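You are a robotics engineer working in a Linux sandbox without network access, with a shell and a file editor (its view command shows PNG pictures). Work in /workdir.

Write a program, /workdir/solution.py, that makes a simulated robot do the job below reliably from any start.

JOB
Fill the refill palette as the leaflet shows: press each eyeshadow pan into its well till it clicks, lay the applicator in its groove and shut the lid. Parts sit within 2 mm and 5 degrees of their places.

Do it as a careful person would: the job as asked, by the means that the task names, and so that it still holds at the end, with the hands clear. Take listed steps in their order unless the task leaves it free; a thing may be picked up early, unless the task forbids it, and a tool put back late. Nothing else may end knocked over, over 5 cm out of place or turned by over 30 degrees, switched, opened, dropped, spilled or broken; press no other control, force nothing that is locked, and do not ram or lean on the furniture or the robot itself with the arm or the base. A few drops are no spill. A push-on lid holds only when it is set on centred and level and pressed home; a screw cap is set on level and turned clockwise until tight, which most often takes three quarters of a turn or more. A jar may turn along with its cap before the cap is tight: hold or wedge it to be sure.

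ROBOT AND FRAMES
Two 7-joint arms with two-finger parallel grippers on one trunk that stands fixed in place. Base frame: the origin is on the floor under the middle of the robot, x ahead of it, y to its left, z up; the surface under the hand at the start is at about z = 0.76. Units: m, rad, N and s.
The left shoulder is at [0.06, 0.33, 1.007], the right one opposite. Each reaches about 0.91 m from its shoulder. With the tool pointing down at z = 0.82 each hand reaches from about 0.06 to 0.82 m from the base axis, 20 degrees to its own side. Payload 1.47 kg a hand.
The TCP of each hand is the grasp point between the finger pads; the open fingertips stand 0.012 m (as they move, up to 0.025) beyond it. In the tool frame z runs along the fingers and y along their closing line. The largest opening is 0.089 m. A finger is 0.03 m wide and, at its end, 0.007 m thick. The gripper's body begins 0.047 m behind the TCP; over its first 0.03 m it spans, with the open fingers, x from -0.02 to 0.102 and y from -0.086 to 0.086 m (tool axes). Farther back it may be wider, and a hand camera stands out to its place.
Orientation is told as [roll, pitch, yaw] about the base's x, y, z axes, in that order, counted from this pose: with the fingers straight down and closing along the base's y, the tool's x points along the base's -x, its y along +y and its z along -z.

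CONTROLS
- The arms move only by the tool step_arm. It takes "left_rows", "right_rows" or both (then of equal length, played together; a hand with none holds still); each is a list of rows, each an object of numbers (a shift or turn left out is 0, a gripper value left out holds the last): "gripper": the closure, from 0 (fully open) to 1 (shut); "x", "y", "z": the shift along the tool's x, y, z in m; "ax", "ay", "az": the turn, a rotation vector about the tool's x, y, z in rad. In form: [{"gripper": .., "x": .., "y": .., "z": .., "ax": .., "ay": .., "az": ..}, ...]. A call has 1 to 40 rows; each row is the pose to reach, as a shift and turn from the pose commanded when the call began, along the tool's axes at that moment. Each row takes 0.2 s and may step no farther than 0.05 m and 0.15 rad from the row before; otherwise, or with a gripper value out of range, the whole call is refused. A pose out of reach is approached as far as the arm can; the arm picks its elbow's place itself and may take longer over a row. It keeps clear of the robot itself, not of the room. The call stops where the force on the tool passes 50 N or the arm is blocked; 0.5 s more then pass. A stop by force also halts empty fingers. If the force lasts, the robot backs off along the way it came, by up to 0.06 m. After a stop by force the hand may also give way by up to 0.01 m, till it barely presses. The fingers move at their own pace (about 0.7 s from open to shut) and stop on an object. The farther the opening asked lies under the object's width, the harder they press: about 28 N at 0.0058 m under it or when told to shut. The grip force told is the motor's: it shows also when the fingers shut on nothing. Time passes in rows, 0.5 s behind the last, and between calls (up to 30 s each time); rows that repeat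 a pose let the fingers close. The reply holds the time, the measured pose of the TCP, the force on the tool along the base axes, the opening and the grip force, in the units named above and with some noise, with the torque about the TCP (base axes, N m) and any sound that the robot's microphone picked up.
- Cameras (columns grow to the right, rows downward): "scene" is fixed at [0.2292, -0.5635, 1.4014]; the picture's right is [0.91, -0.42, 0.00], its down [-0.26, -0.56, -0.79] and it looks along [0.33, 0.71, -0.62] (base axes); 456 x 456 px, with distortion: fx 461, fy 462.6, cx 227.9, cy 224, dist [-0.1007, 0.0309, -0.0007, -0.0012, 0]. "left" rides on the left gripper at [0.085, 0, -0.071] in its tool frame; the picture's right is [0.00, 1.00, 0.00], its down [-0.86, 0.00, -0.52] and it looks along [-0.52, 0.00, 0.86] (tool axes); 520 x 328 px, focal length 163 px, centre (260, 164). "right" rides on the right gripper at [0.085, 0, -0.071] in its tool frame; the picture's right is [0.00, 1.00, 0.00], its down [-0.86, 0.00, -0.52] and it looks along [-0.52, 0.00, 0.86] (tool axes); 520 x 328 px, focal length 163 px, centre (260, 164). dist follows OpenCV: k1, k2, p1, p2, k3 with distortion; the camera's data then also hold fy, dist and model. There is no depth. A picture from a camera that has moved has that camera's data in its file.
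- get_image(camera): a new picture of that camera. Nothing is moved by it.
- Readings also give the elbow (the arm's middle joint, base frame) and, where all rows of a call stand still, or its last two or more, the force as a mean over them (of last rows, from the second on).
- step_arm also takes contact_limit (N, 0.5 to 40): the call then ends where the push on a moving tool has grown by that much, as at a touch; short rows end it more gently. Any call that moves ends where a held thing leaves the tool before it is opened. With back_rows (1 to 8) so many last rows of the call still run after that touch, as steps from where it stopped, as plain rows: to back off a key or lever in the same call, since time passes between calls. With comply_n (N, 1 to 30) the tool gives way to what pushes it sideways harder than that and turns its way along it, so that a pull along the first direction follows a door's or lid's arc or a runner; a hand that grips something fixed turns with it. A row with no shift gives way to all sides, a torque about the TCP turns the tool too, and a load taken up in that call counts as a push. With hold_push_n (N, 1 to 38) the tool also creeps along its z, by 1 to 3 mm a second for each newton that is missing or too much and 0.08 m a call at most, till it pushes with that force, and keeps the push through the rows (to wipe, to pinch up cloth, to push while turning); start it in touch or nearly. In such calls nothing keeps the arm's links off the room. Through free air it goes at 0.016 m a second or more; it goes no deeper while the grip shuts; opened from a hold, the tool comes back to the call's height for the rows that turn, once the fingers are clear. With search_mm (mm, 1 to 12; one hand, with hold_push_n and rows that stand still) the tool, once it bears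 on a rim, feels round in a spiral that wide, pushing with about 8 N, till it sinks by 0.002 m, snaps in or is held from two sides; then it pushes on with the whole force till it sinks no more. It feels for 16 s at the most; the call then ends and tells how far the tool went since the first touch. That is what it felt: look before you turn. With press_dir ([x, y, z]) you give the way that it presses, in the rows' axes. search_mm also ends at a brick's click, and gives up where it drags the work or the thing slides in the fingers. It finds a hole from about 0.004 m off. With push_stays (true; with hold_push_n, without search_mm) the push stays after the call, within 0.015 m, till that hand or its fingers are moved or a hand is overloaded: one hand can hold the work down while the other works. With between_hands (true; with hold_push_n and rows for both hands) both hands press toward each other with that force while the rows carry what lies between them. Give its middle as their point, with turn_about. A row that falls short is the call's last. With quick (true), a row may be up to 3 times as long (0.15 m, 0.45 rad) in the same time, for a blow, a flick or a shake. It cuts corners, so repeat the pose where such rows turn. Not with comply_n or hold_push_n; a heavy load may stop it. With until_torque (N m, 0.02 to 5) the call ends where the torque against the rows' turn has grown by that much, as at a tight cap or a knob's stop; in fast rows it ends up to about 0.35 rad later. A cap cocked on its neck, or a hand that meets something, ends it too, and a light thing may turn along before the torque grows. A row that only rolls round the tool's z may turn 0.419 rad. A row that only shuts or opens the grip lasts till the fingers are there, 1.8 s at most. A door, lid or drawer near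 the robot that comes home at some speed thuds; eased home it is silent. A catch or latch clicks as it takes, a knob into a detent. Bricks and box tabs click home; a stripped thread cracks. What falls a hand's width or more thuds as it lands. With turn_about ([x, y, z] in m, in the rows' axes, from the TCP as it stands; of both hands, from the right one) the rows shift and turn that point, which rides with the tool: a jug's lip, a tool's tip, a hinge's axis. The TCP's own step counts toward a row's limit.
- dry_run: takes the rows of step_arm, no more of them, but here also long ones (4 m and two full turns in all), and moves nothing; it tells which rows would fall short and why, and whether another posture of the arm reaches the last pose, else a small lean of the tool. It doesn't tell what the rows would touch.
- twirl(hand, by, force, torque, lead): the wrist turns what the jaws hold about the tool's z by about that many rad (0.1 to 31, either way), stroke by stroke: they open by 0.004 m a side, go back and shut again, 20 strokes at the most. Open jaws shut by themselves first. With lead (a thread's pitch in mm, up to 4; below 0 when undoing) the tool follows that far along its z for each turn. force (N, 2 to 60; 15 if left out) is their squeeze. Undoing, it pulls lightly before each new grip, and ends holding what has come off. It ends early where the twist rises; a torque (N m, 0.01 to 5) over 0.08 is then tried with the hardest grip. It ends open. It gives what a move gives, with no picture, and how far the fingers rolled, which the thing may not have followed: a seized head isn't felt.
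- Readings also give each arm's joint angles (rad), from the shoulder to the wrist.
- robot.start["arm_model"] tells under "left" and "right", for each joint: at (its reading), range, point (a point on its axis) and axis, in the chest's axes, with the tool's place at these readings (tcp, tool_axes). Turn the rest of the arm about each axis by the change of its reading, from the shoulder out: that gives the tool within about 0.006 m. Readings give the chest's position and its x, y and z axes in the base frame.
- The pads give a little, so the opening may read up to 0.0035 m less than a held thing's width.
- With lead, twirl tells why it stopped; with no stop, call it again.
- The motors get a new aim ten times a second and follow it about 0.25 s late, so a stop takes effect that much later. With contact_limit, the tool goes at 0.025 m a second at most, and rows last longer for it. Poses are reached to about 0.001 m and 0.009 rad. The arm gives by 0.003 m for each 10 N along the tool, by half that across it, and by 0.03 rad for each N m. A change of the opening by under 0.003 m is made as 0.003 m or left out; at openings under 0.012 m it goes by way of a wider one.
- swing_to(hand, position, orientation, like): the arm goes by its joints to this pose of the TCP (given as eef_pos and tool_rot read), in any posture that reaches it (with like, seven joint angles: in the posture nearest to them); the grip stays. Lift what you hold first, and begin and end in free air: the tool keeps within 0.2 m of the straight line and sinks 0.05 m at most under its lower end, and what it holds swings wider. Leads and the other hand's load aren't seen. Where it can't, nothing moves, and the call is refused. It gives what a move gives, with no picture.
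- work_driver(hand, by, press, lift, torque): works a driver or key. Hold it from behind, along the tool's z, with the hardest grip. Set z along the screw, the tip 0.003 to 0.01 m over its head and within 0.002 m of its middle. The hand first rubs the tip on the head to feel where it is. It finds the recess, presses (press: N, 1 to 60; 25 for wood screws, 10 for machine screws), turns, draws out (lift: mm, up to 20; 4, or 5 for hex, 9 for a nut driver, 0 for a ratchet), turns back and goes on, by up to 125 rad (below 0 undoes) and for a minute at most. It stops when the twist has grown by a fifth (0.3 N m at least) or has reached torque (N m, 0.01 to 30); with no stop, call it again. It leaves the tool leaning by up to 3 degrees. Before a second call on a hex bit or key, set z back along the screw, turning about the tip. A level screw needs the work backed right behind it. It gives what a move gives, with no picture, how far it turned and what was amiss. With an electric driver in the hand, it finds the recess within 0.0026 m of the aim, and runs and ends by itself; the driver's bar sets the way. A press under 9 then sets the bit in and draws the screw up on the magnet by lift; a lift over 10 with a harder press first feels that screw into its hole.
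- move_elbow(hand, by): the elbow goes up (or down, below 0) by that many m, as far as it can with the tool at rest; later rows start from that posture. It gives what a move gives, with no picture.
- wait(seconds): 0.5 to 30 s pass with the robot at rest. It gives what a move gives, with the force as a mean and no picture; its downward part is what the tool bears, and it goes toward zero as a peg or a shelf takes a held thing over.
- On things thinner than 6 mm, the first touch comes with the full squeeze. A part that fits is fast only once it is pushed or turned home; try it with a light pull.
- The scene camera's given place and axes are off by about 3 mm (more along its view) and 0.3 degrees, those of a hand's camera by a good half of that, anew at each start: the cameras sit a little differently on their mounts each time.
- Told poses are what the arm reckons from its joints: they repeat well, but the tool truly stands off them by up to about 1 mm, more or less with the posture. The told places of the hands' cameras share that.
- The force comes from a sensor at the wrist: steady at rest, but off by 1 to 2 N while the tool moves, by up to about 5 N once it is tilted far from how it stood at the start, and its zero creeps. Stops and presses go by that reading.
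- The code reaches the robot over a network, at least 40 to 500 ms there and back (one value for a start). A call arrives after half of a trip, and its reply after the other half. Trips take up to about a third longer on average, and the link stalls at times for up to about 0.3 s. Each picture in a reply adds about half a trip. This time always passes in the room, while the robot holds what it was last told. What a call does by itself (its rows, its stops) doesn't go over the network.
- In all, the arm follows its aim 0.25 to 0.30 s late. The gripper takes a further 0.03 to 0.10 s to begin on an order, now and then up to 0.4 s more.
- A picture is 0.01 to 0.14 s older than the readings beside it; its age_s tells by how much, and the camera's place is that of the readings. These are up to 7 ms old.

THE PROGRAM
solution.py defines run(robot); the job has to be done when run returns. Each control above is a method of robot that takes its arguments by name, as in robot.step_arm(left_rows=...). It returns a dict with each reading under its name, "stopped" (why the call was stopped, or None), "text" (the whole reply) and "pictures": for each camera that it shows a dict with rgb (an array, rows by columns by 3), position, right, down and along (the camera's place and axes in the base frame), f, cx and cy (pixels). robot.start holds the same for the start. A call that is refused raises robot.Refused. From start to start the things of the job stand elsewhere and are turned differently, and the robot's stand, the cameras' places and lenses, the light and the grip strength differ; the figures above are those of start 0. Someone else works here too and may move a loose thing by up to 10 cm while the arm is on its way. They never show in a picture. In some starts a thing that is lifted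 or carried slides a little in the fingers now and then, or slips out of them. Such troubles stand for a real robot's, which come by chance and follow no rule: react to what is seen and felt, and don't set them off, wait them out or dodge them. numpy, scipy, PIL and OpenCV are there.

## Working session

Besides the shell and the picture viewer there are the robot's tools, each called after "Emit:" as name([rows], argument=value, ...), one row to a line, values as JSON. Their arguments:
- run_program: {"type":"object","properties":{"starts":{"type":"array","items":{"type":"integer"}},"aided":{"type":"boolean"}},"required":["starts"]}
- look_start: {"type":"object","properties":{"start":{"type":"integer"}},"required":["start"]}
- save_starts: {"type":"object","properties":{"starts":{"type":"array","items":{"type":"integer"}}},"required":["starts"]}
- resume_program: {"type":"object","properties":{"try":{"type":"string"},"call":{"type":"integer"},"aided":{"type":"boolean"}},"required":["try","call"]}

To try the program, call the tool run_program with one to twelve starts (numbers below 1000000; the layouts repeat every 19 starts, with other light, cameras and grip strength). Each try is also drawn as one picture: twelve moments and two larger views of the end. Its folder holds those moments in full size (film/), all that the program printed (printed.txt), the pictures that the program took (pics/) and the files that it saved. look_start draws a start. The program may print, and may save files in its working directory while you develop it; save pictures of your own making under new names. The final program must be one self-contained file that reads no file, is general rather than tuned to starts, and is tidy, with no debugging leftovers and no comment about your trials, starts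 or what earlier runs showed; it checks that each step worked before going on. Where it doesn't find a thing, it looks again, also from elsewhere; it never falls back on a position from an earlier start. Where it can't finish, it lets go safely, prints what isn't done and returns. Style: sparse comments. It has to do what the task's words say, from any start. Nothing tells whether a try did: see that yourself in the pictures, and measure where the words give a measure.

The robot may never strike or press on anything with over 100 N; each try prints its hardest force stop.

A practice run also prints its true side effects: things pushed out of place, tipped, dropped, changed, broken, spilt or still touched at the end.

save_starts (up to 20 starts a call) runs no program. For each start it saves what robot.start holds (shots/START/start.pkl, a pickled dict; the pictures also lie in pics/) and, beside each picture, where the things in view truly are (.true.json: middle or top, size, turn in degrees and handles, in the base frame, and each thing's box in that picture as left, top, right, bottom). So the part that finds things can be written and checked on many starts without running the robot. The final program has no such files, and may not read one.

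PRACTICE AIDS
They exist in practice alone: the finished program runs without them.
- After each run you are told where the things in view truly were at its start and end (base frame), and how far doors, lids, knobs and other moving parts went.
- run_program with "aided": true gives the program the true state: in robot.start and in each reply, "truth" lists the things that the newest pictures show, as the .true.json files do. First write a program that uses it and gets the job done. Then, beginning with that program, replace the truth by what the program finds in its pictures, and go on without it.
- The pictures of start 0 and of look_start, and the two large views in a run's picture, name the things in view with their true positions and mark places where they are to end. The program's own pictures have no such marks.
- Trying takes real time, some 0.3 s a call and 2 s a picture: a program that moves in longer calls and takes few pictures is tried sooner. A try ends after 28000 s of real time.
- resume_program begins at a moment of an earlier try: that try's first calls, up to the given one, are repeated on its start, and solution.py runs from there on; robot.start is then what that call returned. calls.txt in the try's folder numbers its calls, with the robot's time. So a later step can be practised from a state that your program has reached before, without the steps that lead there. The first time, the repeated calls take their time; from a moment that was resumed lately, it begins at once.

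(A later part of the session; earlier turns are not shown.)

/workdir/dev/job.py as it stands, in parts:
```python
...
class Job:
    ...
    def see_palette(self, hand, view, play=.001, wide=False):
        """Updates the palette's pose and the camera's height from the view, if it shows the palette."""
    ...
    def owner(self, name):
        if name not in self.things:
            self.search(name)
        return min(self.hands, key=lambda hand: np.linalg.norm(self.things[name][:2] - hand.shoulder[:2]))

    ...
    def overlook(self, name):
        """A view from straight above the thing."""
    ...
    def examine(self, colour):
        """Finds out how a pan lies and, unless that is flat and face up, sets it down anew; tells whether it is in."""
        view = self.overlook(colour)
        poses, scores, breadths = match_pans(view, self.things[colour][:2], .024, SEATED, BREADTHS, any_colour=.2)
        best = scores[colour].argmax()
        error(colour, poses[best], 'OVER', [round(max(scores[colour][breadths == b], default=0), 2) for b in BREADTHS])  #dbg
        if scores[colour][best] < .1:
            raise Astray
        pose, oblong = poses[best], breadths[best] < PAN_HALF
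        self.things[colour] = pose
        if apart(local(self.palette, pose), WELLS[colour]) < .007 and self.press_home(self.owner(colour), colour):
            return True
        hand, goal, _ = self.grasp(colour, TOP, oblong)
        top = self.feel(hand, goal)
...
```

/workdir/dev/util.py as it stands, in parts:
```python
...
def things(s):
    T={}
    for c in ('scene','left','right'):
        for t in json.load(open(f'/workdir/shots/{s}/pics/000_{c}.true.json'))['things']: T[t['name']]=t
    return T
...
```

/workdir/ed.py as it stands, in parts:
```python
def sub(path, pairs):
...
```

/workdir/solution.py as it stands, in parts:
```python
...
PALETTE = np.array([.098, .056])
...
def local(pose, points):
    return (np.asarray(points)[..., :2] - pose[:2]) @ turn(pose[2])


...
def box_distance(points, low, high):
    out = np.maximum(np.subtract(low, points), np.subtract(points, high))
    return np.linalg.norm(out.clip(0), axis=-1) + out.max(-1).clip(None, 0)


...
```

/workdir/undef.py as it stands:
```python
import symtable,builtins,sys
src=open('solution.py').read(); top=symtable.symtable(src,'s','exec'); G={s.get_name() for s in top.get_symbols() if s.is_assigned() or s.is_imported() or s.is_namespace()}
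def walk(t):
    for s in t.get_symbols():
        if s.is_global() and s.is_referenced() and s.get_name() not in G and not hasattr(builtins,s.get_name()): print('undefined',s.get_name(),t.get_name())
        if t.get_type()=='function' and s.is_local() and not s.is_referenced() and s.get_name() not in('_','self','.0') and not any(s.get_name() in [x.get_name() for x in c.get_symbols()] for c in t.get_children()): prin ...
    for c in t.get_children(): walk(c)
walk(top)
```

```bash
cd /workdir && cat dev/head.py dev/view.py dev/find.py
```

```text
"""Fills the eyeshadow palette: ten pans, then the applicator, then the lid."""
import contextlib
import re

import cv2
import numpy as np
from scipy.ndimage import gaussian_filter1d
from scipy.optimize import least_squares
from scipy.spatial.transform import Rotation

# Heights of the table, a tray's floor, the palette's top, a seated pan and the shut lid.
TABLE, TRAY, TOP, SEATED, SHUT = .76, .764, .771, .779, .783
PALETTE = np.array([.098, .056])
GROOVE, GROOVE_HALF = np.array([0, -.042]), np.array([.058, .0056])
WELL_HALF, PAN_HALF, PAN_HEIGHT = .0145, .014, .013
BREADTHS = PAN_HALF, .0105, PAN_HEIGHT / 2
PAN_LEVELS = np.array([TABLE, TRAY]) + PAN_HEIGHT
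APPLICATOR_HALF, HANDLE_HALF = np.array([.055, .0044]), .0386
# Tints relative to the tablecloth, in the leaflet's order: the row by the hinge, then the front row.
COLOURS = {'cream': (1.26, 1.26, 1.19), 'yellow': (1.22, 1.04, .24), 'orange': (1.18, .63, .28),
           'red': (.92, .24, .30), 'pink': (1.25, .83, 1.13), 'green': (.42, .82, .41), 'teal': (.18, .9, 1.),
           'blue': (.26, .4, .97), 'purple': (.66, .36, .98), 'brown': (.45, .32, .26)}
STEEL, BLUSH = np.array([.94, 1, 1.14]), (1.1, .97, 1.)
WELLS = {c: np.array([(i % 5 - 2) * .037, .032 if i < 5 else -.008]) for i, c in enumerate(COLOURS)}
PLACES = {**WELLS, 'applicator': GROOVE}
LEAFLET_WIDTH, LEAFLET_LENGTH, LEAFLET_SLOPE, TABLE_DEPTH = .42, .297, 1.1, .425
LID_OPEN, LID_LENGTH, LID_THICK, LID_OVERHANG = np.radians(105), .112, .012, .041
TIP, LOW, CLEAR, HIGH, REACH, EASY_REACH = .025, .8, .815, .91, .643, .63
FINGER_HALF, STROKE = .015, (.35, -1.)
# Without the steel rim of its face, a pan's colour reaches out farther than this.
RIMLESS = {**dict.fromkeys(COLOURS, .0005), 'brown': -.0002}
ALL_WAYS = np.radians(np.arange(0, 360, 4))
DOWN = np.diag([-1., 1., -1.])


def wrap(angle, period=2 * np.pi):
    return (angle + period / 2) % period - period / 2


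def turn(angle):
    return np.array([[np.cos(angle), -np.sin(angle)], [np.sin(angle), np.cos(angle)]])


def place(pose, points, z):
    """Points given in the frame of a flat pose (x, y, yaw), in the base frame at height z."""
    xy = pose[:2] + np.asarray(points) @ turn(pose[2]).T
    return np.concatenate([xy, np.broadcast_to(z, xy.shape[:-1])[..., None]], -1)


def local(pose, points):
    return (np.asarray(points)[..., :2] - pose[:2]) @ turn(pose[2])


def apart(points, xy):
    return np.linalg.norm(np.asarray(points)[..., :2] - xy[:2], axis=-1)


def attitude(yaw, lean=0.):
    return Rotation.from_euler('yz', [-lean, yaw]).as_matrix() @ DOWN


def lattice(xs, ys):
    return np.stack(np.meshgrid(xs, ys, indexing='ij'), -1)


def best_of(matches):
    return max(matches, key=lambda match: match[0])


def blur(image, sigma):
    return cv2.GaussianBlur(image, (0, 0), sigma)


class View:
    """A hand camera's picture, white-balanced, with the hand itself masked out."""

    def __init__(self, picture, p, R, width, lift=0., side=0., white=None):
        self.R = Rotation.from_matrix(np.c_[picture['right'], picture['down'], picture['along']]).as_matrix()
        self.told = np.array(picture['position'])
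        self.p = self.told + side * self.R[:, 0] + [0, 0, lift]
        self.f, self.centre = picture['f'], np.array([picture['cx'], picture['cy']]) - .5
        self.tool, self.side = (p, R, width), side
        rgb = picture['rgb'].astype(np.float32)
        self.white = np.median(rgb[:len(rgb) // 2:4, ::4].reshape(-1, 3), 0).clip(1) if white is None else white
        self.rgb = rgb / self.white
        self.gray = self.rgb.mean(2)
        self.free = np.ones(rgb.shape[:2], np.float32)
        self.free[int(.86 * len(rgb)):] = 0
        tip = fingertip(width)
        for sign in (-1, 1):
            for part in (((0, tip), (.007, tip), (.012, -.012), (-.001, -.03)),
                         ((.012, -.012), (.034, -.034), (.034, -.045), (-.003, -.045))):
                corners = [(x, sign * (width / 2 + y), z) for y, z in part for x in (-.015, .016)]
                self.hide(p + np.array(corners) @ R.T)

    def hide(self, corners):
        hull = cv2.convexHull(self.pixels(corners).round().clip(-2000, 2000).astype(np.int32))
        cv2.fillConvexPoly(self.free, hull, 0)
        cv2.polylines(self.free, [hull], True, 0, 2)

    def pixels(self, points):
        d = (points - self.p) @ self.R
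        return d[..., :2] / np.maximum(d[..., 2:], 1e-3) * self.f + self.centre

    def sample(self, image, uv):
        return cv2.remap(image, uv.astype(np.float32), None, cv2.INTER_LINEAR)

    def warp(self, image, points):
        uv = self.pixels(points)
        return self.sample(image, uv), self.sample(self.free, uv) > .99


def fingertip(width):
    return np.interp(width, [0, .015, .028, .045, .06, .089], [.0243, .025, .025, .0235, .021, .012])


def leaflet_axes(yaw):
    c, s = np.cos(LEAFLET_SLOPE), np.sin(LEAFLET_SLOPE)
    return Rotation.from_euler('z', yaw).as_matrix() @ np.array([[0, 1, 0], [c, 0, s], [s, 0, -c]]).T


def find_leaflet(pairs):
    """Sweeps a leaning plane through pairs of views; gives its score, the middle of its foot and its axes."""
    step = .004
    across = np.arange(-.6, .6, step)
    sheet = lattice(across, np.arange(.01, LEAFLET_LENGTH, step))

    def match(x, yaw):
        axes = leaflet_axes(yaw)
        points = [x, 0, TABLE] + sheet @ axes[:, :2].T
        strips = 0
        for pair in pairs:
            (p, seen_p), (q, seen_q) = (view.warp(view.gray, points) for view in pair)
            p, q = (np.gradient(blur(image, 1), axis=0) for image in (p, q))
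            alike = blur(p * q, 3) / np.sqrt((blur(p * p, 3) + 1e-4) * (blur(q * q, 3) + 1e-4))
            strips += ((alike - .6).clip(0) * seen_p * seen_q).sum(1)
        total = np.convolve(np.sqrt(strips), np.ones(int(LEAFLET_WIDTH / step)), 'same')
        middle = across[total >= .98 * total.max()].mean()
        return total.max(), x, yaw, [x, 0, TABLE] + middle * axes[:, 0], axes

    best = best_of(match(x, yaw) for x in np.arange(.55, 1, .008) for yaw in (-.1, -.05, 0, .05, .1))
    best = best_of(match(best[1] + dx, best[2] + da) for dx in np.arange(-2, 3) * .003 for da in (-.02, 0, .02))
    return best[0], best[3], best[4]


def outline(centre, half, z, weight, step=.002, margin=.003):
    """Rows of x, y, z, outward normal and the colour weights of a signal that rises outward."""
    rows = []
    for axis in (0, 1):
        length = half[1 - axis] - margin
        for sign in (-1, 1):
            normal = np.eye(2)[axis] * sign
            for u in np.linspace(-length, length, int(2 * length / step) + 2):
                rows.append([*(centre + normal * half + normal[::-1] * u), z, *normal, *weight])
    return np.array(rows)


def fit_edges(view, pose, edges, spans, faint, swell=1e-5, play=1e-5):
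    """Draws a flat pose onto the picture's edges; the outline may swell and the camera's height has some play.

    Gives the pose, the number and share of the visible edge points that agree with it, and the swelling."""
    first = np.r_[pose, 0, view.p[2]]
    x, slack = first, np.array([.05, .05, 1, swell, play])

    def project(x, rows, shift=0):
        return view.pixels(place(x[:3], rows[:, :2] + x[3] * rows[:, 3:5] + shift, rows[:, 2] + first[4] - x[4]))

    for span in spans:
        uv = project(x, edges)
        along = project(x, edges, edges[:, [4, 3]] * [-.001, .001]) - uv
        normal = along[:, ::-1] * [1, -1] / np.linalg.norm(along, axis=1, keepdims=True).clip(1e-9)
        normal *= np.sign(((project(x, edges, edges[:, 3:5] * .001) - uv) * normal).sum(1, keepdims=True))
        offsets = np.arange(-span - 1.5, span + 1.55, .1)
        line = uv[:, None] + normal[:, None] * offsets[:, None]
        profile = (view.sample(view.rgb, line) * edges[:, None, 5:]).sum(2)
        slope = 10 * gaussian_filter1d(profile, 5, axis=1, order=1)[:, 15:-15]
        peak = (slope * (1 - .3 * (offsets[15:-15] / span) ** 2)).argmax(1)
        seen = view.sample(view.free, line).min(1) > .99
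        ok = seen & (peak > 0) & (peak < slope.shape[1] - 1) & (slope.max(1) > faint)
        if ok.sum() < 12:
            return np.array(pose), 0, 0., 0.
        found = (uv + normal * offsets[15 + peak][:, None])[ok]

        def misses(x):
            return np.r_[((project(x, edges[ok]) - found) * normal[ok]).sum(1), (x - first) / slack]

        x = least_squares(misses, x, loss='cauchy', f_scale=span / 5, x_scale=[.001, .001, .01, .001, .001]).x
    agree = (abs(misses(x)[:-5]) < .6).sum()
    view.p[2] = x[4]
    return x[:3], agree, agree / seen.sum(), x[3]


def hollow_edges(filled):
    bright = np.full(3, 1 / 3)
    parts = [outline(WELLS[c], np.full(2, WELL_HALF), TOP, bright) for c in WELLS if c not in filled]
    return np.vstack(parts + [outline(GROOVE, GROOVE_HALF, TOP, bright)])


def top_edges(centre, z, tint, step):
    hue = tint - STEEL * (tint @ STEEL) / (STEEL @ STEEL)
    return outline(centre, np.full(2, .0127), z, -hue / (hue @ tint), step, .004)


def block(pose, centre, half, low, high):
    corners = centre + lattice([-1, 1], [-1, 1]).reshape(-1, 2) * half
    return np.vstack([place(pose, corners, z) for z in (low, high)])


def match_palette(view, filled, centre, radius, yaws, step):
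    """The flat pose near centre where the wells, the groove, the seated pans and the pink top match best."""
    n = int(.115 / step)
    axis = np.arange(-n - int(radius / step), n + int(radius / step) + 1) * step
    rgb, seen = view.warp(view.rgb, place(np.r_[centre, 0], lattice(axis, axis), TOP))
    gray = np.log(blur(rgb.mean(2), .0012 / step) + .1)
    slope = np.stack(np.gradient(gray, step), -1)
    slope /= np.hypot(np.linalg.norm(slope, axis=2, keepdims=True), 25)
    redness = (rgb[..., 0] - rgb[..., 1]) / (rgb.sum(2) + .1)
    pink = np.interp(redness, [.008, .022, .06, .09], [-1, 1, 1, 0])
    seen = cv2.erode(seen.astype(np.uint8), np.ones((3, 3)))
    image = (np.dstack([slope, pink]) * seen[..., None]).astype(np.float32)
    rgb, seen = view.warp(view.rgb, place(np.r_[centre, 0], lattice(axis, axis), SEATED))
    tops = cv2.blur(likeness(rgb, view.white) * seen[..., None], (int(.013 / step) * 2 + 1,) * 2)
    edges, cells = hollow_edges(filled), lattice(*[np.arange(-n, n + 1) * step] * 2)
    best = []
    for yaw in yaws:
        model = np.zeros((2 * n + 1, 2 * n + 1, 3), np.float32)
        i, j = (edges[:, :2] @ turn(yaw).T / step + n).round().astype(int).T
        np.add.at(model, (i, j), np.c_[edges[:, 3:5] @ turn(yaw).T, 0 * i])
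        inside = cells @ turn(yaw)
        beyond = (abs(inside) - PALETTE).max(2)
        around = (beyond > .004) & (beyond < .016) & (inside[..., 1] < .04)
        model[..., 2] = ((beyond < 0) - 2. * around) * step ** 2 * 6e3
        score = cv2.matchTemplate(image, model, cv2.TM_CCORR)
        for k, colour in enumerate(COLOURS):
            if colour in filled:
                i, j = (turn(yaw) @ WELLS[colour] / step + n).round().astype(int)
                score += 80 * tops[i:i + len(score), j:j + len(score), k]
        i, j = np.unravel_index(score.argmax(), score.shape)
        best.append((score[i, j], np.r_[centre + axis[[i + n, j + n]], yaw]))
    return best_of(best)


def fit_palette(view, pose, filled, play):
    rim = outline(np.zeros(2), PALETTE, TOP, (-2, 2, 0), .003, .008)
    rim[((local(pose, view.p) - rim[:, :2]) * rim[:, 3:5]).sum(1) > 0, 2] = TABLE
    edges = np.vstack([rim[rim[:, 4] < .5], hollow_edges(filled)])
    seated = [colour for colour in WELLS if colour in filled]
    rise = (SEATED - edges[:, 2:3]) / (view.p[2] - edges[:, 2:3])
    sight = [edges[:, :2] + k * rise * (local(pose, view.p) - edges[:, :2]) for k in (0, 1)]
    covered = np.zeros(len(edges), bool)
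    for colour in seated:
        covered |= (abs(np.subtract(sight, WELLS[colour])).max(2) < PAN_HALF + .003).any(0)
    tops = [top_edges(WELLS[c], SEATED, np.array(COLOURS[c]), .003) for c in seated]
    return fit_edges(view, pose, np.vstack([edges[~covered], *tops]), (3, 2, 1.5), .015, play=play)


def chroma(rgb):
    r, g, b = np.moveaxis(np.asarray(rgb), -1, 0)
    total = r + g + b + .02
    return np.stack([(r - g) / total, (r + g - 2 * b) / total / 1.73, np.log(total)], -1)


def likeness(rgb, white):
    """How well colours match each pan's and not the palette's, allowing for overexposure and the hand's warm shadow."""
    tints, rgb = np.array([*COLOURS.values(), BLUSH]), rgb[..., None, :]
    burnt = ((rgb * white - 246) / 7).clip(0, 1)
    gain = (rgb / tints.clip(.8)).max(-1, keepdims=True)
    rgb, tints = rgb + burnt * (gain * tints - rgb).clip(0), chroma(tints)
    miss = chroma(rgb) - tints
    shade = (-miss[..., 2]).clip(0, .9)
    spread = .022 + .17 * np.hypot(*tints.T[:2]) + .04 * shade
    far = (miss[..., 0] ** 2 + (miss[..., 1] - .03 * shade) ** 2) / spread ** 2
    far += ((miss[..., 2] + .7 * shade) / .45) ** 2
    return (np.exp(-far / 2) * (far == far.min(-1, keepdims=True)))[..., :-1]


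def match_pans(view, centre, radius, z, breadths=(PAN_HALF,), any_colour=0.):
    """Even oblongs near centre, a pan's length long: their flat poses, scores for each colour and half breadths."""
    cells = lattice(*[np.arange(-radius - .02, radius + .02, .0015)] * 2)
    found, scores = [np.r_[centre, 0, PAN_HALF]], [np.zeros(len(COLOURS))]
    for breadth, yaw in ((b, np.radians(a)) for b in breadths for a in range(0, 90 if b == PAN_HALF else 180, 10)):
        sizes = [round(half / .0015) - 2 for half in (breadth, PAN_HALF)]
        window = tuple(2 * n - 1 for n in sizes[::-1])
        points = place(np.r_[centre, yaw], cells, z)
        rgb, seen = view.warp(view.rgb, points)
        middle = cv2.blur(rgb, window)
        level = np.linalg.norm(middle, axis=2) + .2
        grain = (cv2.blur(rgb * rgb, window) - middle ** 2).sum(2)
        oblong = (1 if breadth == PAN_HALF else .85) / (1 + grain / (.16 * level) ** 2)
        for axis, (n, along) in enumerate(zip(sizes, ((window[0], 1), (1, window[1])))):
            strip = cv2.blur(rgb, along)
            for sign in (-1, 1):
                inner = np.roll(strip, n * sign, axis)
                change = np.max([((np.roll(strip, (n + k) * sign, axis) - inner) ** 2).sum(2) for k in (2, 3, 4)], 0)
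                oblong *= np.sqrt(np.tanh(np.sqrt(change) / level / .2))
        oblong *= (cv2.blur(seen.astype(np.float32), (17, 17)) > .9) * (np.linalg.norm(cells, axis=2) < radius)
        peaks = (oblong > .1) & (oblong == cv2.dilate(oblong, np.ones((5, 5))))
        found.append(np.c_[points[peaks][:, :2], np.tile((yaw, breadth), (peaks.sum(), 1))])
        scores.append(oblong[peaks][:, None] * (likeness(middle[peaks], view.white) + any_colour))
    found = np.vstack(found)
    return found[:, :3], dict(zip(COLOURS, np.vstack(scores).T)), found[:, 3]


def fit_pan(view, pose, z):
    tint = view.warp(view.rgb, place(pose, lattice(*[np.linspace(-.007, .007, 8)] * 2), z))[0].mean((0, 1))
    return fit_edges(view, pose, top_edges(np.zeros(2), z, tint, .001), (3, 2, 1.5), .02, swell=.002)


def match_applicator(view, centre, radius, z, weigh):
    """The score and flat pose of the likeliest lone, thin black handle with two light tips near centre."""
    cells = lattice(*[np.arange(-radius - .06, radius + .06, .0015)] * 2)
    value = view.rgb.max(2)
    shade = value + 4 * (view.rgb[..., 0] - view.rgb[..., 1] - .02).clip(0, .06)
    best = []
    for yaw in np.radians(np.arange(0, 180, 4)):
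        points = place(np.r_[centre, yaw], cells, z)
        gray, seen = view.warp(value, points)
        handle = cv2.dilate(cv2.blur(np.where(seen, view.warp(shade, points)[0], .3), (3, 9)), np.ones((37, 1)))
        gray[~seen] = .7
        black = (gray < .22).astype(np.float32)
        clutter = (37 * cv2.blur(black, (37, 91)) - 9 * cv2.blur(black, (9, 91))) / 28
        beside = cv2.erode(cv2.blur(gray, (3, 25)), np.ones((23, 1)))
        beside = np.minimum(np.roll(beside, 7, 1), np.roll(beside, -7, 1))
        spot = cv2.blur(gray, (3, 5))
        tips = np.minimum(np.roll(spot, 30, 0), np.roll(spot, -30, 0))
        score = np.sqrt((1 - (handle + .1) / (beside + .1)).clip(0) * (1 - (handle + .1) / (tips + .1)).clip(0))
        score *= cv2.blur(seen.astype(np.float32), (1, 51)) / (1 + (12 * clutter) ** 2)
        score *= weigh(points, 'applicator') * (np.linalg.norm(cells, axis=2) < radius)
        k = np.unravel_index(score.argmax(), score.shape)
        best.append((score[k], np.r_[points[k][:2], yaw]))
    return best_of(best)


def fit_applicator(view, pose, z):
    """The flat pose that puts both of the handle's ends where black gives way to a light tip."""
    step = .00025
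    points = place(pose, lattice(np.arange(-280, 281) * step, np.arange(-44, 45) * step), z + .0028)
    gray, seen = view.warp(view.gray, points)
    across = gaussian_filter1d(np.log(gray + .15), 10, axis=1)
    rise = sum(sigma * gaussian_filter1d(across, sigma, axis=0, order=1) for sigma in (4, 12))
    rise *= cv2.erode(seen.astype(np.uint8), np.ones((25, 9)))
    half = round(HANDLE_HALF / step)
    aside = abs(np.arange(-44, 45)) * 1e-4
    ahead, behind = rise[200 + half:361 + half] - aside, -rise[200 - half:361 - half] - aside
    i = (ahead.max(1) + behind.max(1)).argmax()
    a, b = points[200 + i + half, ahead[i].argmax()], points[200 + i - half, behind[i].argmax()]
    return np.r_[(a + b)[:2] / 2, np.arctan2(*(a - b)[1::-1])]


def finger_offset(view):
    """How far the camera must be shifted to its right for the fingers to stand symmetric."""
    p, R, width = view.tool
    across = np.arange(-.03, .03001, .0002)
    depth = fingertip(width) - np.linspace(.002, .016, 15)[:, None]
    face = view.warp(view.gray, p + np.stack(np.broadcast_arrays(.015, across, depth), -1) @ R.T)[0]
    slope = np.gradient(blur(face.clip(.25, .55), 1), axis=1)
    mirror = sum(np.convolve(row, -row) for row in slope)[len(across) - 51:len(across) + 50]
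    return view.side - (mirror.argmax() - 50) * .0001
```

```bash
cd /workdir && cat dev/hand.py; cat build.sh; cat ed.py
```

```text
class Unfinished(Exception):
    """The job cannot go on."""


class Dropped(Exception):
    """The load has left the fingers at the given place."""


class Astray(Exception):
    """A thing is not to be had where it seemed to lie."""


def frame(pose):
    """The TCP's place and axes for a fingertip pose (x, y, z, yaw, lean)."""
    R = attitude(*pose[3:])
    return pose[:3] - TIP * R[:, 2], R


def at_height(pose, z):
    return np.r_[pose[:2], z, pose[3:]]


def between(poses, step=.04):
    """Steps through the poses, with each corner twice so that the arm does not cut it."""
    way = []
    for a, b in zip(poses, poses[1:]):
        n = max(np.linalg.norm((b - a)[:3]) / step, np.linalg.norm((b - a)[3:]) / .125)
        way += list(np.linspace(a, b, int(n) + 2)) if n > .02 else []
    return way + [poses[-1]]


def box_distance(points, low, high):
    out = np.maximum(np.subtract(low, points), np.subtract(points, high))
    return np.linalg.norm(out.clip(0), axis=-1) + out.max(-1).clip(None, 0)


class Hand:
    def __init__(self, robot, side, heard):
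        self.robot, self.side, self.heard = robot, side, heard
        self.sign = 1 if side == 'left' else -1
        start = robot.start
        self.shoulder = start['chest position'] + np.dot(start['arm_model'][side]['point'][0], start['chest axes'])
        self.lift, self.white, self.offsets = 0., None, []
        self.parked, self.load, self.pose = False, None, np.zeros(5)
        self.read(start)

    def read(self, reply):
        side = self.side
        self.p = np.array(reply[side + '_eef_pos'])
        R = self.R = Rotation.from_euler('xyz', reply[side + '_tool_rot']).as_matrix() @ DOWN
        self.pose = self.near([*self.p + TIP * R[:, 2], np.arctan2(-R[0, 1], R[1, 1]), np.arctan2(-R[2, 0], -R[2, 2])])
        self.width, self.joints = reply[side + '_gripper_width'], np.array(reply[side + '_joint angles'])
        self.stopped = reply.get('stopped')
        self.listen(reply)
        self.reply, self.force = reply, np.array(reply[side + '_contact_force'])  #dbg

    def balls(self, width):
        """Spheres (x, y, z, radius) in the tool frame that cover the hand and its load."""
        half = width / 2
        pair = [(x, half + y, z, r) for x in (-.008, .008)
                for y, z, r in ((.0035, .018, .007), (.006, 0, .01), (.008, -.02, .012))]
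        pair += [(0, half + .022, -.045, .018), (0, .045, -.075, .02), (0, .018, -.07, .025)]
        single = [(0, 0, -.105, .045), (0, 0, -.16, .045), (0, 0, -.22, .055), (-.04, 0, -.12, .028),
                  (.09, 0, -.075, .024), (.06, 0, -.11, .015)]
        if self.load is not None:
            single += [(k * x, y, z, 0) for x, y, z in self.load for k in (1, .7, .4)]
        return np.vstack([pair, np.array(pair) * [1, -1, 1, 1], single])

    def listen(self, reply):
        self.heard += re.findall('snap|pop|click', ' '.join(re.findall('^heard.*', reply['text'], re.M)))

    def stretch(self, pose):
        """How long the arm must be from shoulder to wrist."""
        p, R = frame(pose)
        d = p - .2468 * R[:, 2] - self.shoulder
        along = d @ R[:, 2]
        return np.hypot(along, np.sqrt(d @ d - along ** 2) - .076)

    def twist(self, pose):
        """About where the last joint stands in that pose."""
        p, R = frame(pose)
        d = (p - self.shoulder) @ R
        return -np.arctan2(d[1], d[0])

    def near(self, pose):
        return np.r_[pose[:3], self.pose[3] + wrap(pose[3] - self.pose[3]), pose[4]]

    def wound(self, pose):
        """The pose with its yaw counted the way round that the last joint can go."""
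        pose = self.near(pose)
        miss = -self.sign * self.joints[6] - self.twist(pose) - (pose[3] - self.pose[3])
        pose[3] += 2 * np.pi * round(miss / (2 * np.pi))
        return pose

    def eased(self, pose):
        """The pose's frame, tilted outward where the arm would be too short otherwise."""
        R = attitude(*pose[3:])
        out = (pose[:3] - self.shoulder) * [1, 1, 0]
        tilt = max(self.stretch(pose) - REACH, 0) / .26
        R = Rotation.from_rotvec(np.cross([0, 0, -tilt], out / np.linalg.norm(out))).as_matrix() @ R
        return pose[:3] - TIP * R[:, 2], R

    def play(self, frames, width=None, **how):
        steps = [(self.p, self.R)]
        for p, R in frames:
            q, S = steps[-1]
            spin = Rotation.from_matrix(S.T @ R).as_rotvec()
            n = int(max(np.linalg.norm(p - q) / .048, np.linalg.norm(spin) / .145)) + 1
            for k in np.arange(1, n + 1) / n:
                steps.append((q + (p - q) * k, S @ Rotation.from_rotvec(spin * k).as_matrix()))
        rows = []
        for p, R in steps[1:41]:
            row = np.r_[(p - self.p) @ self.R, Rotation.from_matrix(self.R.T @ R).as_rotvec()]
            rows.append(dict(zip(('x', 'y', 'z', 'ax', 'ay', 'az'), row.tolist())))
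        if width is not None:
            for row, opening in zip(rows, np.resize(width, len(rows))):
                row['gripper'] = float(np.clip(1 - opening / .0895, 0, 1))
        self.read(self.robot.step_arm(**{self.side + '_rows': rows}, **how))
        trace(self, len(rows), how)  #dbg
        if self.load is not None and self.width < .005:
            self.load = None
            raise Dropped(self.pose[:2])

    def move(self, *poses, width=None, step=.04, **how):
        """Goes through the poses; tells whether it arrived."""
        self.parked = False
        way = between([self.pose, *poses], step)[1:] or [poses[-1]]
        while way:
            count = sum(np.cumsum([abs(b[3] - a[3]) for a, b in zip([self.pose] + way, way[:34])]) < 2.9)
            self.play([self.eased(pose) for pose in way[:count]], width, **how)
            if self.stopped or np.linalg.norm(self.pose[:3] - way[count - 1][:3]) > .01:
                return False
            way = way[count:]
        return np.linalg.norm(self.pose[:3] - poses[-1][:3]) < .004 and abs(self.pose[3] - poses[-1][3]) < .04

    def straighten(self):
        """Brings the elbow over the line from shoulder to wrist, from where the arm reaches farthest."""
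        if abs(self.joints[2]) > .5:
            out = self.p - self.shoulder
            like = [-self.sign * np.arctan2(out[1], out[0]), -.48, 0, self.joints[3], 0, 1.15, self.joints[6]]
            angles = Rotation.from_matrix(self.R @ DOWN).as_euler('xyz')
            try:
                self.read(self.robot.swing_to(hand=self.side, position=self.p.tolist(), orientation=angles.tolist(),
                                              like=[float(angle) for angle in like]))
            except self.robot.Refused:
                self.read(self.robot.move_elbow(hand=self.side, by=.2))
            trace(self, 0, 'STRAIGHTEN')  #dbg

    def rise(self, z):
        self.move(at_height(self.pose, max(z, self.pose[2])), step=.01)

    def touch(self, low):
        """Goes down gently till it meets something; gives the fingertips' height."""
        self.move(at_height(self.pose, low), step=.004, contact_limit=3)
        return self.pose[2]

    def let_go(self):
        self.load = None
        self.still(3, self.width + .0038)

    def snapped(self):
        return self.heard[-1:] == ['snap']

    def still(self, rows, width=None, **how):
        self.play([(self.p, self.R)] * rows, width, **how)

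    def push(self, force):
        """Presses down; the line slants toward the shoulder, since the arm gives outward under load."""
        inward = (self.shoulder - self.p) * [1, 1, 0]
        way = .22 * inward / np.linalg.norm(inward) - [0, 0, 1]
        self.play([(self.p + depth * way, self.R) for depth in np.arange(1, 17) * .002], contact_limit=force)

    def tip_over(self, z):
        """Takes the pan between the open fingers at height z, and stands it on its next side."""
        start, end = (np.r_[self.pose[:2], LOW, self.pose[3], lean] for lean in STROKE)
        self.rise(LOW)
        self.move(start, width=.04)
        self.touch(z)
        self.still(1, 0)
        if abs(self.width - 2 * PAN_HALF) < .003:
            self.move(at_height(start, z + .015), at_height(end, z + .02), step=.01)
            self.touch(TABLE + .01)
        self.look('tipped')  #dbg
        self.let_go()

    def look(self, tag=''):
        reply = self.robot.get_image(camera=self.side)
        self.listen(reply)
        picture = reply['pictures'][self.side]
        tool = self.p, self.R, self.width
        plain = View(picture, *tool, white=self.white)
        self.white = plain.white
        self.offsets.append(finger_offset(plain))
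        view = View(picture, *tool, self.lift, np.median(self.offsets), self.white)
        keep(tag, self, reply, view)  #dbg
        if self.load is not None:
            view.hide(self.p + self.load @ self.R.T)
        return view
cd /workdir/dev
if [ "$1" = final ]; then cat head.py view.py find.py hand.py job.py | grep -v '#dbg' | sed -E "s/\.look\('[a-z ]+'( \+ name)?\)/.look()/; s/def look\(self, tag=''\)/def look(self)/" > ../solution.py; else cat head.py dbg.py view.py find.py hand.py job.py > ../solution.py; fi
python -m py_compile ../solution.py
def sub(path, pairs):
    s=open(path).read()
    for a,b in pairs:
        if isinstance(a,tuple):
            i=s.index(a[0]); j=s.index(a[1],i); s=s[:i]+b+s[j:]
        else:
            assert s.count(a)==1,(path,s.count(a),a)
            s=s.replace(a,b)
    open(path,'w').write(s)
```

```bash
cd /workdir && sed -n 250,300p dev/job.py; cat dev/x7.py; cat dev/x3.py; cat un.sh
```

```text
    # Sliding the palette

    def owner(self, name):
        if name not in self.things:
            self.search(name)
        return min(self.hands, key=lambda hand: np.linalg.norm(self.things[name][:2] - hand.shoulder[:2]))

    def seat(self, hand, name, z, lean=0., palette=None):
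        """The fingertips' pose over the place where the thing belongs."""
        if name in WELLS:
            return self.spot(WELLS[name], z, np.pi / 2, lean, palette)
        ways = [self.spot(GROOVE, z, yaw, lean, palette) for yaw in (0, np.pi)]
        return min(ways, key=lambda pose: attitude(pose[3])[0, 0] + 2 * (abs(hand.twist(pose)) > 2.9))

    def workable(self, shift, work):
        """Whether each (hand, thing, lean) can be put in with the palette shifted so far."""
        palette = self.palette + [*shift, 0]
        seats = [(hand, self.seat(hand, name, TOP, lean, palette)) for hand, name, lean in work]
        return all(hand.stretch(pose) < EASY_REACH and self.gaps(hand, [pose], .032, palette, lid=False)[0] > .012
                   for hand, pose in seats)

    def make_room(self, hand, name, lean):
        """Draws the palette nearer if the hands cannot reach the places still to fill."""
        work = [(self.owner(n), n, 0.) for n in self.things if n != name and n in WELLS] + [(hand, name, lean)]
        if not self.workable((0, 0), work[-1:] if self.filled else work):
            shift = next((s for s in np.arange(.01, .25, .01) if self.workable((-s, 0), work)), .1)
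            self.slide(np.array([-shift - .01, 0]))

    def slide_back(self):
        """Returns the palette toward where it lay, as far as its groove stays within reach."""
        work, away = [(self.owner('applicator'), 'applicator', 0.)], np.linalg.norm(self.drawn)
        for way in np.arange(away - .025, .01, -.005):
            if self.workable(-self.drawn / away * (way + .008), work):
                return self.slide(-self.drawn / away * way)

    def uncover(self, name):
        """Slides the palette off a thing that lies under its open lid; tells whether there was need to."""
        def room(shift, points):
            return box_distance(local(self.palette + [*shift, 0], points), -PALETTE, PALETTE + [0, LID_OVERHANG]).min()

        def trouble(shift):
            return (np.linalg.norm(shift) + .5 * shift[0]
                    + 3 * max(.07 - room(shift, self.stock), .03 - room(shift, edge), 0))

        thing, back = self.things[name], turn(self.palette[2])[:, 1]
        if (thing - self.palette)[:2] @ back < PALETTE[1] or room((0, 0), thing) > .03:
            return False
        foot, axes = self.leaflet
        edge = foot + np.outer(np.linspace(-.5, .5, 40) * LEAFLET_WIDTH, axes[:, 0])
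        shifts = lattice(*[np.linspace(-.1, .1, 21)] * 2).reshape(-1, 2)
        self.slide(min((shift for shift in shifts if room(shift, thing) > .04 and shift @ back < 0), key=trouble))


_press, _fill_done = Job.press_in, set()
def mishap(self, hand, name):
    if name in _fill_done or name not in ('yellow', 'red', 'teal'): return
    _fill_done.add(name)
    rng = np.random.default_rng(int(abs(hand.robot.start['left_eef_pos'][0]) * 1e4) + len(_fill_done))
    for k in range(300):
        xy = place(self.palette, (rng.uniform(-.08, .08), .056 + rng.uniform(.052, .06 + k * .0001)), 0)[:2]
        goal = np.r_[xy, .79, self.palette[2] + np.pi / 2, rng.choice([-.6, -.8])]
        if self.gaps(hand, between([goal, at_height(goal, HIGH)], .02), .03).min() > .002 and hand.stretch(goal) < .63 and abs(hand.twist(goal)) < 2.9: break
    else: return
    note('  MISHAP behind', k)
    hand.rise(LOW)
    self.travel(hand, goal)
    inner = hand.pose + [*turn(self.palette[2]) @ [0, -.03], 0, 0, 0]
    if self.gaps(hand, [inner], .034)[0] > .002: hand.move(inner, step=.01, contact_limit=4)
    hand.load = None
    hand.let_go()
    hand.move(hand.near(goal), step=.01)
    raise Dropped(hand.pose[:2])
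Job.press_in = lambda self, hand, name, *a: not mishap(self, hand, name) and _press(self, hand, name, *a)


KINDS = ['flip', 'side', 'edge', 'wells', 'fling', 'blind', 'rim', 'wells', 'fling', 'behind']
_press, _lay, _fill_done = Job.press_in, Job.lay_in, set()
def mishap(self, hand, name):
    if name in _fill_done: return
    _fill_done.add(name)
    seed = int(abs(hand.robot.start['left_eef_pos'][0]) * 1e4)
    rng = np.random.default_rng(seed + len(_fill_done))
    kind = KINDS[(seed + len(_fill_done)) % len(KINDS)] if name in WELLS else ['edge', 'wells', 'fling', 'rim'][seed % 4]
    note('  MISHAP', kind)
    if kind in ('flip', 'side', 'blind'):
        self.set_down(hand, name, kind != 'side')
        if kind == 'side': hand.tip_over(TABLE + .008); hand.rise(CLEAR)
        if kind == 'blind':
            self.rimless, self.fallen = np.inf, True
            return True
    else:
        goal = self.seat(hand, name, LOW)
        if kind == 'edge': goal[:2] = place(self.palette, (rng.uniform(-.08, .08), -.056 - rng.uniform(.001, .012)), 0)[:2]
        if kind == 'wells': goal[:2] = place(self.palette, (rng.uniform(-.08, .08), rng.uniform(-.04, .03)), 0)[:2]
        if kind == 'behind':
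            xy = place(self.palette, (rng.uniform(-.1, .1), .056 + rng.uniform(.055, .075)), 0)[:2]
            goals = [np.r_[xy, LOW, self.palette[2] + np.pi / 2, -.6]]
            if self.gaps(hand, goals, .03)[0] > .005 and hand.stretch(goals[0]) < .63: goal = goals[0]
        if kind in ('rim', 'fling'):
            t = TRUE[hand.side + ' refill tray']
            goal = hand.pose.copy(); goal[2] = LOW if kind == 'rim' else .84
            goal[:2] = t['centre'][0] - .08 - rng.uniform(0, .012), t['centre'][1] + rng.uniform(-.05, .05)
        if name not in WELLS and kind == 'wells': goal[:2] = place(self.palette, (rng.uniform(-.05, .05), rng.uniform(-.04, 0)), 0)[:2]; goal[3] += rng.uniform(-.3, .3)
        hand.rise(goal[2])
        self.travel(hand, goal)
        hand.load = None
        if kind == 'fling':
            way = np.linspace(goal, goal + [-.03, -.06 * hand.sign, 0, .3, -.6], 6)
            hand.play([hand.eased(p) for p in way], [0, 0, .04, .04, .04, .04])
        else: hand.let_go()
    raise Dropped(hand.pose[:2])
Job.press_in = lambda self, hand, name, *a: not mishap(self, hand, name) and _press(self, hand, name, *a)
Job.lay_in = lambda self, hand, name, *a: not mishap(self, hand, name) and _lay(self, hand, name, *a)
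for d in "$@"; do echo "#### $d: $(tail -1 $d/printed.txt | cut -c1-100)"; grep -E "^==|PRESS|LOST|DUD|SLIDE|SETDOWN|HOME|LIES|LID|MISSED|FELT|search|thud|pop|RIM|ROLL|SUNK|out of reach" $d/trace.txt | sed -E "s/^ +[lr] t.*(search_mm|thud|pop|out of reach).*/<\1>/; s/<search_mm>/@/; s/PRESS [a-z]+ (.)[a-z]+ /\1/; s/ \['snap'\]//; s/ *look ([0-9]+) search [a-z]+ side.*/ s\1/; s/== (..).*/|\1/; s/ None//; s/(FELT|RIM|LOST|DUD|MISSED|HOME) [a-z]+/\1/; s/LID (0\.....)[0-9]*/\1/" | paste -sd' ' | tr -s ' ' | cut -c1-1200; done
```

```bash
cd /workdir && cp -r dev dev_bak8 && python - <<'E'
from ed import sub
sub('dev/job.py', [("""        view = self.overlook(colour)
        poses, scores, breadths""", """        view = self.overlook(colour)
        if box_distance(local(self.palette, self.things[colour]), -PALETTE, PALETTE) < .01:
            self.see_palette(self.owner(colour), view)
        poses, scores, breadths""")])
E
sh build.sh final; python undef.py | grep undefined; awk 'length>120' solution.py; sh build.sh; cat dev/x7.py >> solution.py; python -m py_compile solution.py; ls runs | tail -5
```

```text
046_start263
046_start267
046_start275
046_start280
046_start289
```

Emit:
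run_program(starts=[115,116,121,122], aided=true)

```text
start 115: the program ran to its end; ended at 1038 s after 446 calls; force stops 0; side effects: none; picture: runs/047_start115/film.png
truly, at the start (base frame, m): refill palette middle [0.558, 0.039, 0.765], turned 103.0 degrees; eyeshadow applicator middle [0.584, 0.262, 0.775], turned -86.0 degrees; cream eyeshadow pan middle [0.648, -0.189, 0.77], turned -86.0 degrees; yellow eyeshadow pan middle [0.627, 0.296, 0.77], turned -75.0 degrees; orange eyeshadow pan middle [0.594, -0.219, 0.77], turned -93.0 degrees; red eyeshadow pan middle [0.679, 0.325, 0.77], turned -96.0 degrees; pink eyeshadow pan middle [0.648, -0.244, 0.77], turned -79.0 degrees; green eyeshadow pan middle [0.648, -0.134, 0.77], turned -93.0 degrees; teal eyeshadow pan middle [0.683, 0.27, 0.77], turned -89.0 degrees; blue eyeshadow pan middle [0.594, -0.159, 0.77], turned -100.0 degrees; purple eyeshadow pan middle [0.632, 0.236, 0.77], turned -96.0 degrees; brown eyeshadow pan middle [0.688, 0.215, 0.77], turned -82.0 degrees; refill palette lid middle [0.48, 0.021, 0.823], turned to 105.0 degrees (shut 0.0, open 105.0); right refill tray middle [0.6, -0.189, 0.765], turned -90.0 degrees; left refill tray middle [0.636, 0.266, 0.765], turned -86.0 degrees
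truly, at the end (base frame, m): refill palette middle [0.583, 0.046, 0.765], turned 102.0 degrees; eyeshadow applicator middle [0.625, 0.054, 0.77], turned -78.0 degrees; cream eyeshadow pan middle [0.567, -0.033, 0.773], turned 12.0 degrees; yellow eyeshadow pan middle [0.56, 0.003, 0.773], turned -78.0 degrees; orange eyeshadow pan middle [0.552, 0.039, 0.773], turned -78.0 degrees; red eyeshadow pan middle [0.545, 0.075, 0.773], turned 12.0 degrees; pink eyeshadow pan middle [0.537, 0.112, 0.773], turned 12.0 degrees; green eyeshadow pan middle [0.606, -0.025, 0.773], turned -168.0 degrees; teal eyeshadow pan middle [0.599, 0.011, 0.773], turned 12.0 degrees; blue eyeshadow pan middle [0.591, 0.047, 0.773], turned -78.0 degrees; purple eyeshadow pan middle [0.584, 0.084, 0.773], turned -78.0 degrees; brown eyeshadow pan middle [0.576, 0.12, 0.773], turned -78.0 degrees; stopwatch lanyard middle [0.574, -0.41, 0.762]; stopwatch lanyard middle [0.579, -0.402, 0.763]; whistle middle [0.589, -0.366, 0.769], turned -100.0 degrees; stopwatch lanyard middle [0.583, -0.339, 0.763]
truly, parts that move: refill palette lid turns from 0 (shut) to 105 (open) degrees: 105 at the start, -0 to 105 on the way, -0 at the end
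All pans and the applicator are in, and the lid is shut.

start 116: the program ran to its end; ended at 1365 s after 555 calls; force stops 0; side effects: none; picture: runs/047_start116/film.png
truly, at the start (base frame, m): refill palette middle [0.519, 0.044, 0.765], turned 37.0 degrees; eyeshadow applicator middle [0.521, 0.269, 0.775], turned -95.0 degrees; cream eyeshadow pan middle [0.602, -0.181, 0.77], turned -82.0 degrees; yellow eyeshadow pan middle [0.569, 0.294, 0.77], turned -85.0 degrees; orange eyeshadow pan middle [0.551, -0.216, 0.77], turned -89.0 degrees; red eyeshadow pan middle [0.625, 0.314, 0.77], turned -106.0 degrees; pink eyeshadow pan middle [0.607, -0.236, 0.77], turned -75.0 degrees; green eyeshadow pan middle [0.597, -0.127, 0.77], turned -89.0 degrees; teal eyeshadow pan middle [0.62, 0.259, 0.77], turned -99.0 degrees; blue eyeshadow pan middle [0.546, -0.156, 0.77], turned -96.0 degrees; purple eyeshadow pan middle [0.564, 0.234, 0.77], turned -106.0 degrees; brown eyeshadow pan middle [0.615, 0.205, 0.77], turned -92.0 degrees; refill palette lid middle [0.472, 0.108, 0.823], turned to 105.0 degrees (shut 0.0, open 105.0); left refill tray middle [0.572, 0.264, 0.765], turned -95.0 degrees; right refill tray middle [0.554, -0.186, 0.765], turned -85.0 degrees; stopwatch lanyard middle [0.533, -0.339, 0.763]
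truly, at the end (base frame, m): refill palette middle [0.505, 0.013, 0.765], turned 37.0 degrees; eyeshadow applicator middle [0.531, -0.021, 0.77], turned 37.0 degrees; cream eyeshadow pan middle [0.426, -0.006, 0.773], turned -53.0 degrees; yellow eyeshadow pan middle [0.456, 0.016, 0.773], turned 127.0 degrees; orange eyeshadow pan middle [0.486, 0.038, 0.773], turned -53.0 degrees; red eyeshadow pan middle [0.516, 0.06, 0.773], turned 37.0 degrees; pink eyeshadow pan middle [0.545, 0.083, 0.773], turned -53.0 degrees; green eyeshadow pan middle [0.45, -0.038, 0.773], turned -53.0 degrees; teal eyeshadow pan middle [0.48, -0.016, 0.773], turned 37.0 degrees; blue eyeshadow pan middle [0.51, 0.006, 0.773], turned -54.0 degrees; purple eyeshadow pan middle [0.539, 0.028, 0.773], turned 127.0 degrees; brown eyeshadow pan middle [0.569, 0.05, 0.773], turned -143.0 degrees; stopwatch lanyard middle [0.524, -0.41, 0.762]; whistle middle [0.539, -0.366, 0.769], turned -100.0 degrees; stopwatch lanyard middle [0.533, -0.339, 0.763]; stopwatch middle [0.572, -0.417, 0.769], turned -94.0 degrees
truly, parts that move: refill palette lid turns from 0 (shut) to 105 (open) degrees: 105 at the start, 0 to 105 on the way, -0 at the end
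All pans and the applicator are in, and the lid is shut.

start 121: the program ran to its end; ended at 2320 s after 880 calls; force stops 0; side effects: none; picture: runs/047_start121/film.png
truly, at the start (base frame, m): refill palette middle [0.627, -0.078, 0.765], turned 28.0 degrees; eyeshadow applicator middle [0.634, 0.159, 0.775], turned -67.0 degrees; cream eyeshadow pan middle [0.72, -0.296, 0.77], turned -85.0 degrees; yellow eyeshadow pan middle [0.665, 0.204, 0.77], turned -57.0 degrees; orange eyeshadow pan middle [0.667, -0.328, 0.77], turned -92.0 degrees; red eyeshadow pan middle [0.706, 0.248, 0.77], turned -78.0 degrees; pink eyeshadow pan middle [0.722, -0.351, 0.77], turned -78.0 degrees; green eyeshadow pan middle [0.719, -0.241, 0.77], turned -92.0 degrees; teal eyeshadow pan middle [0.727, 0.197, 0.77], turned -71.0 degrees; blue eyeshadow pan middle [0.665, -0.268, 0.77], turned -99.0 degrees; purple eyeshadow pan middle [0.688, 0.149, 0.77], turned -78.0 degrees; brown eyeshadow pan middle [0.748, 0.147, 0.77], turned -64.0 degrees; refill palette lid middle [0.59, -0.007, 0.823], turned to 105.0 degrees (shut 0.0, open 105.0); right refill tray middle [0.672, -0.297, 0.765], turned -89.0 degrees
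truly, at the end (base frame, m): refill palette middle [0.413, -0.287, 0.765], turned 29.0 degrees; eyeshadow applicator middle [0.634, 0.159, 0.775], turned -67.0 degrees; cream eyeshadow pan middle [0.333, -0.295, 0.773], turned -61.0 degrees; yellow eyeshadow pan middle [0.365, -0.277, 0.773], turned -151.0 degrees; orange eyeshadow pan middle [0.398, -0.259, 0.773], turned -61.0 degrees; red eyeshadow pan middle [0.43, -0.241, 0.773], turned 120.0 degrees; green eyeshadow pan middle [0.353, -0.33, 0.773], turned -61.0 degrees; teal eyeshadow pan middle [0.478, -0.1, 0.766], turned 134.0 degrees; purple eyeshadow pan middle [0.688, 0.149, 0.77], turned -78.0 degrees; brown eyeshadow pan middle [0.748, 0.147, 0.77], turned -64.0 degrees; refill palette lid middle [0.389, -0.245, 0.828], turned to 73.2 degrees (shut 0.0, open 105.0); stopwatch lanyard middle [0.633, -0.439, 0.763]; stopwatch lanyard middle [0.637, -0.443, 0.762]; stopwatch lanyard middle [0.624, -0.51, 0.762]; stopwatch lanyard middle [0.628, -0.502, 0.763]; whistle middle [0.639, -0.466, 0.769], turned -100.0 degrees
truly, parts that move: refill palette lid turns from 0 (shut) to 105 (open) degrees: 105 at the start, 73.2 to 105 on the way, 73.2 at the end
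Traceback (most recent call last):
  File "solution.py", line 1311, in run
    job.work()
    ~~~~~~~~^^
  File "solution.py", line 1289, in work
    self.fill(colour)
    ~~~~~~~~~^^^^^^^^
  File "solution.py", line 1235, in fill
    raise Unfinished(f'the {title(name)} could not be put in')
<run_path>.Unfinished: the teal pan could not be put in
Stopped: the teal pan could not be put in. Not done: teal pan, blue pan, purple pan, brown pan, applicator, lid.

start 122: the program ran to its end; ended at 451 s after 220 calls; force stops 0; side effects: none; picture: runs/047_start122/film.png
truly, at the start (base frame, m): refill palette middle [0.589, -0.085, 0.765], turned -166.0 degrees; eyeshadow applicator middle [0.561, 0.105, 0.775], turned -77.0 degrees; cream eyeshadow pan middle [0.668, -0.293, 0.77], turned -85.0 degrees; yellow eyeshadow pan middle [0.599, 0.145, 0.77], turned -67.0 degrees; orange eyeshadow pan middle [0.615, -0.325, 0.77], turned -92.0 degrees; red eyeshadow pan middle [0.647, 0.181, 0.77], turned -88.0 degrees; pink eyeshadow pan middle [0.67, -0.348, 0.77], turned -78.0 degrees; green eyeshadow pan middle [0.666, -0.238, 0.77], turned -92.0 degrees; teal eyeshadow pan middle [0.659, 0.127, 0.77], turned -81.0 degrees; blue eyeshadow pan middle [0.613, -0.265, 0.77], turned -99.0 degrees; purple eyeshadow pan middle [0.612, 0.086, 0.77], turned -88.0 degrees; brown eyeshadow pan middle [0.671, 0.073, 0.77], turned -74.0 degrees; left refill tray middle [0.612, 0.117, 0.765], turned -77.0 degrees; refill palette lid middle [0.608, -0.163, 0.823], turned to 105.0 degrees (shut 0.0, open 105.0); little powder bowl middle [0.61, 0.36, 0.776], turned -90.0 degrees; right refill tray middle [0.62, -0.294, 0.765], turned -88.0 degrees
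truly, at the end (base frame, m): refill palette middle [0.502, -0.077, 0.765], turned -159.0 degrees; eyeshadow applicator middle [0.488, -0.037, 0.77], turned -159.0 degrees; cream eyeshadow pan middle [0.583, -0.08, 0.773], turned 111.0 degrees; yellow eyeshadow pan middle [0.548, -0.093, 0.773], turned -69.0 degrees; orange eyeshadow pan middle [0.514, -0.107, 0.773], turned -69.0 degrees; red eyeshadow pan middle [0.479, -0.12, 0.773], turned -70.0 degrees; pink eyeshadow pan middle [0.444, -0.133, 0.773], turned -69.0 degrees; green eyeshadow pan middle [0.569, -0.043, 0.773], turned -69.0 degrees; teal eyeshadow pan middle [0.534, -0.056, 0.773], turned -69.0 degrees; blue eyeshadow pan middle [0.5, -0.069, 0.773], turned -159.0 degrees; purple eyeshadow pan middle [0.465, -0.082, 0.773], turned -70.0 degrees; brown eyeshadow pan middle [0.43, -0.095, 0.773], turned -69.0 degrees; stopwatch lanyard middle [0.583, -0.489, 0.763]; stopwatch lanyard middle [0.587, -0.493, 0.762]; whistle middle [0.589, -0.516, 0.769], turned -100.0 degrees; little powder bowl middle [0.61, 0.36, 0.776], turned -90.0 degrees
truly, parts that move: refill palette lid turns from 0 (shut) to 105 (open) degrees: 105 at the start, -0 to 105 on the way, -0 at the end
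All pans and the applicator are in, and the lid is shut.
```

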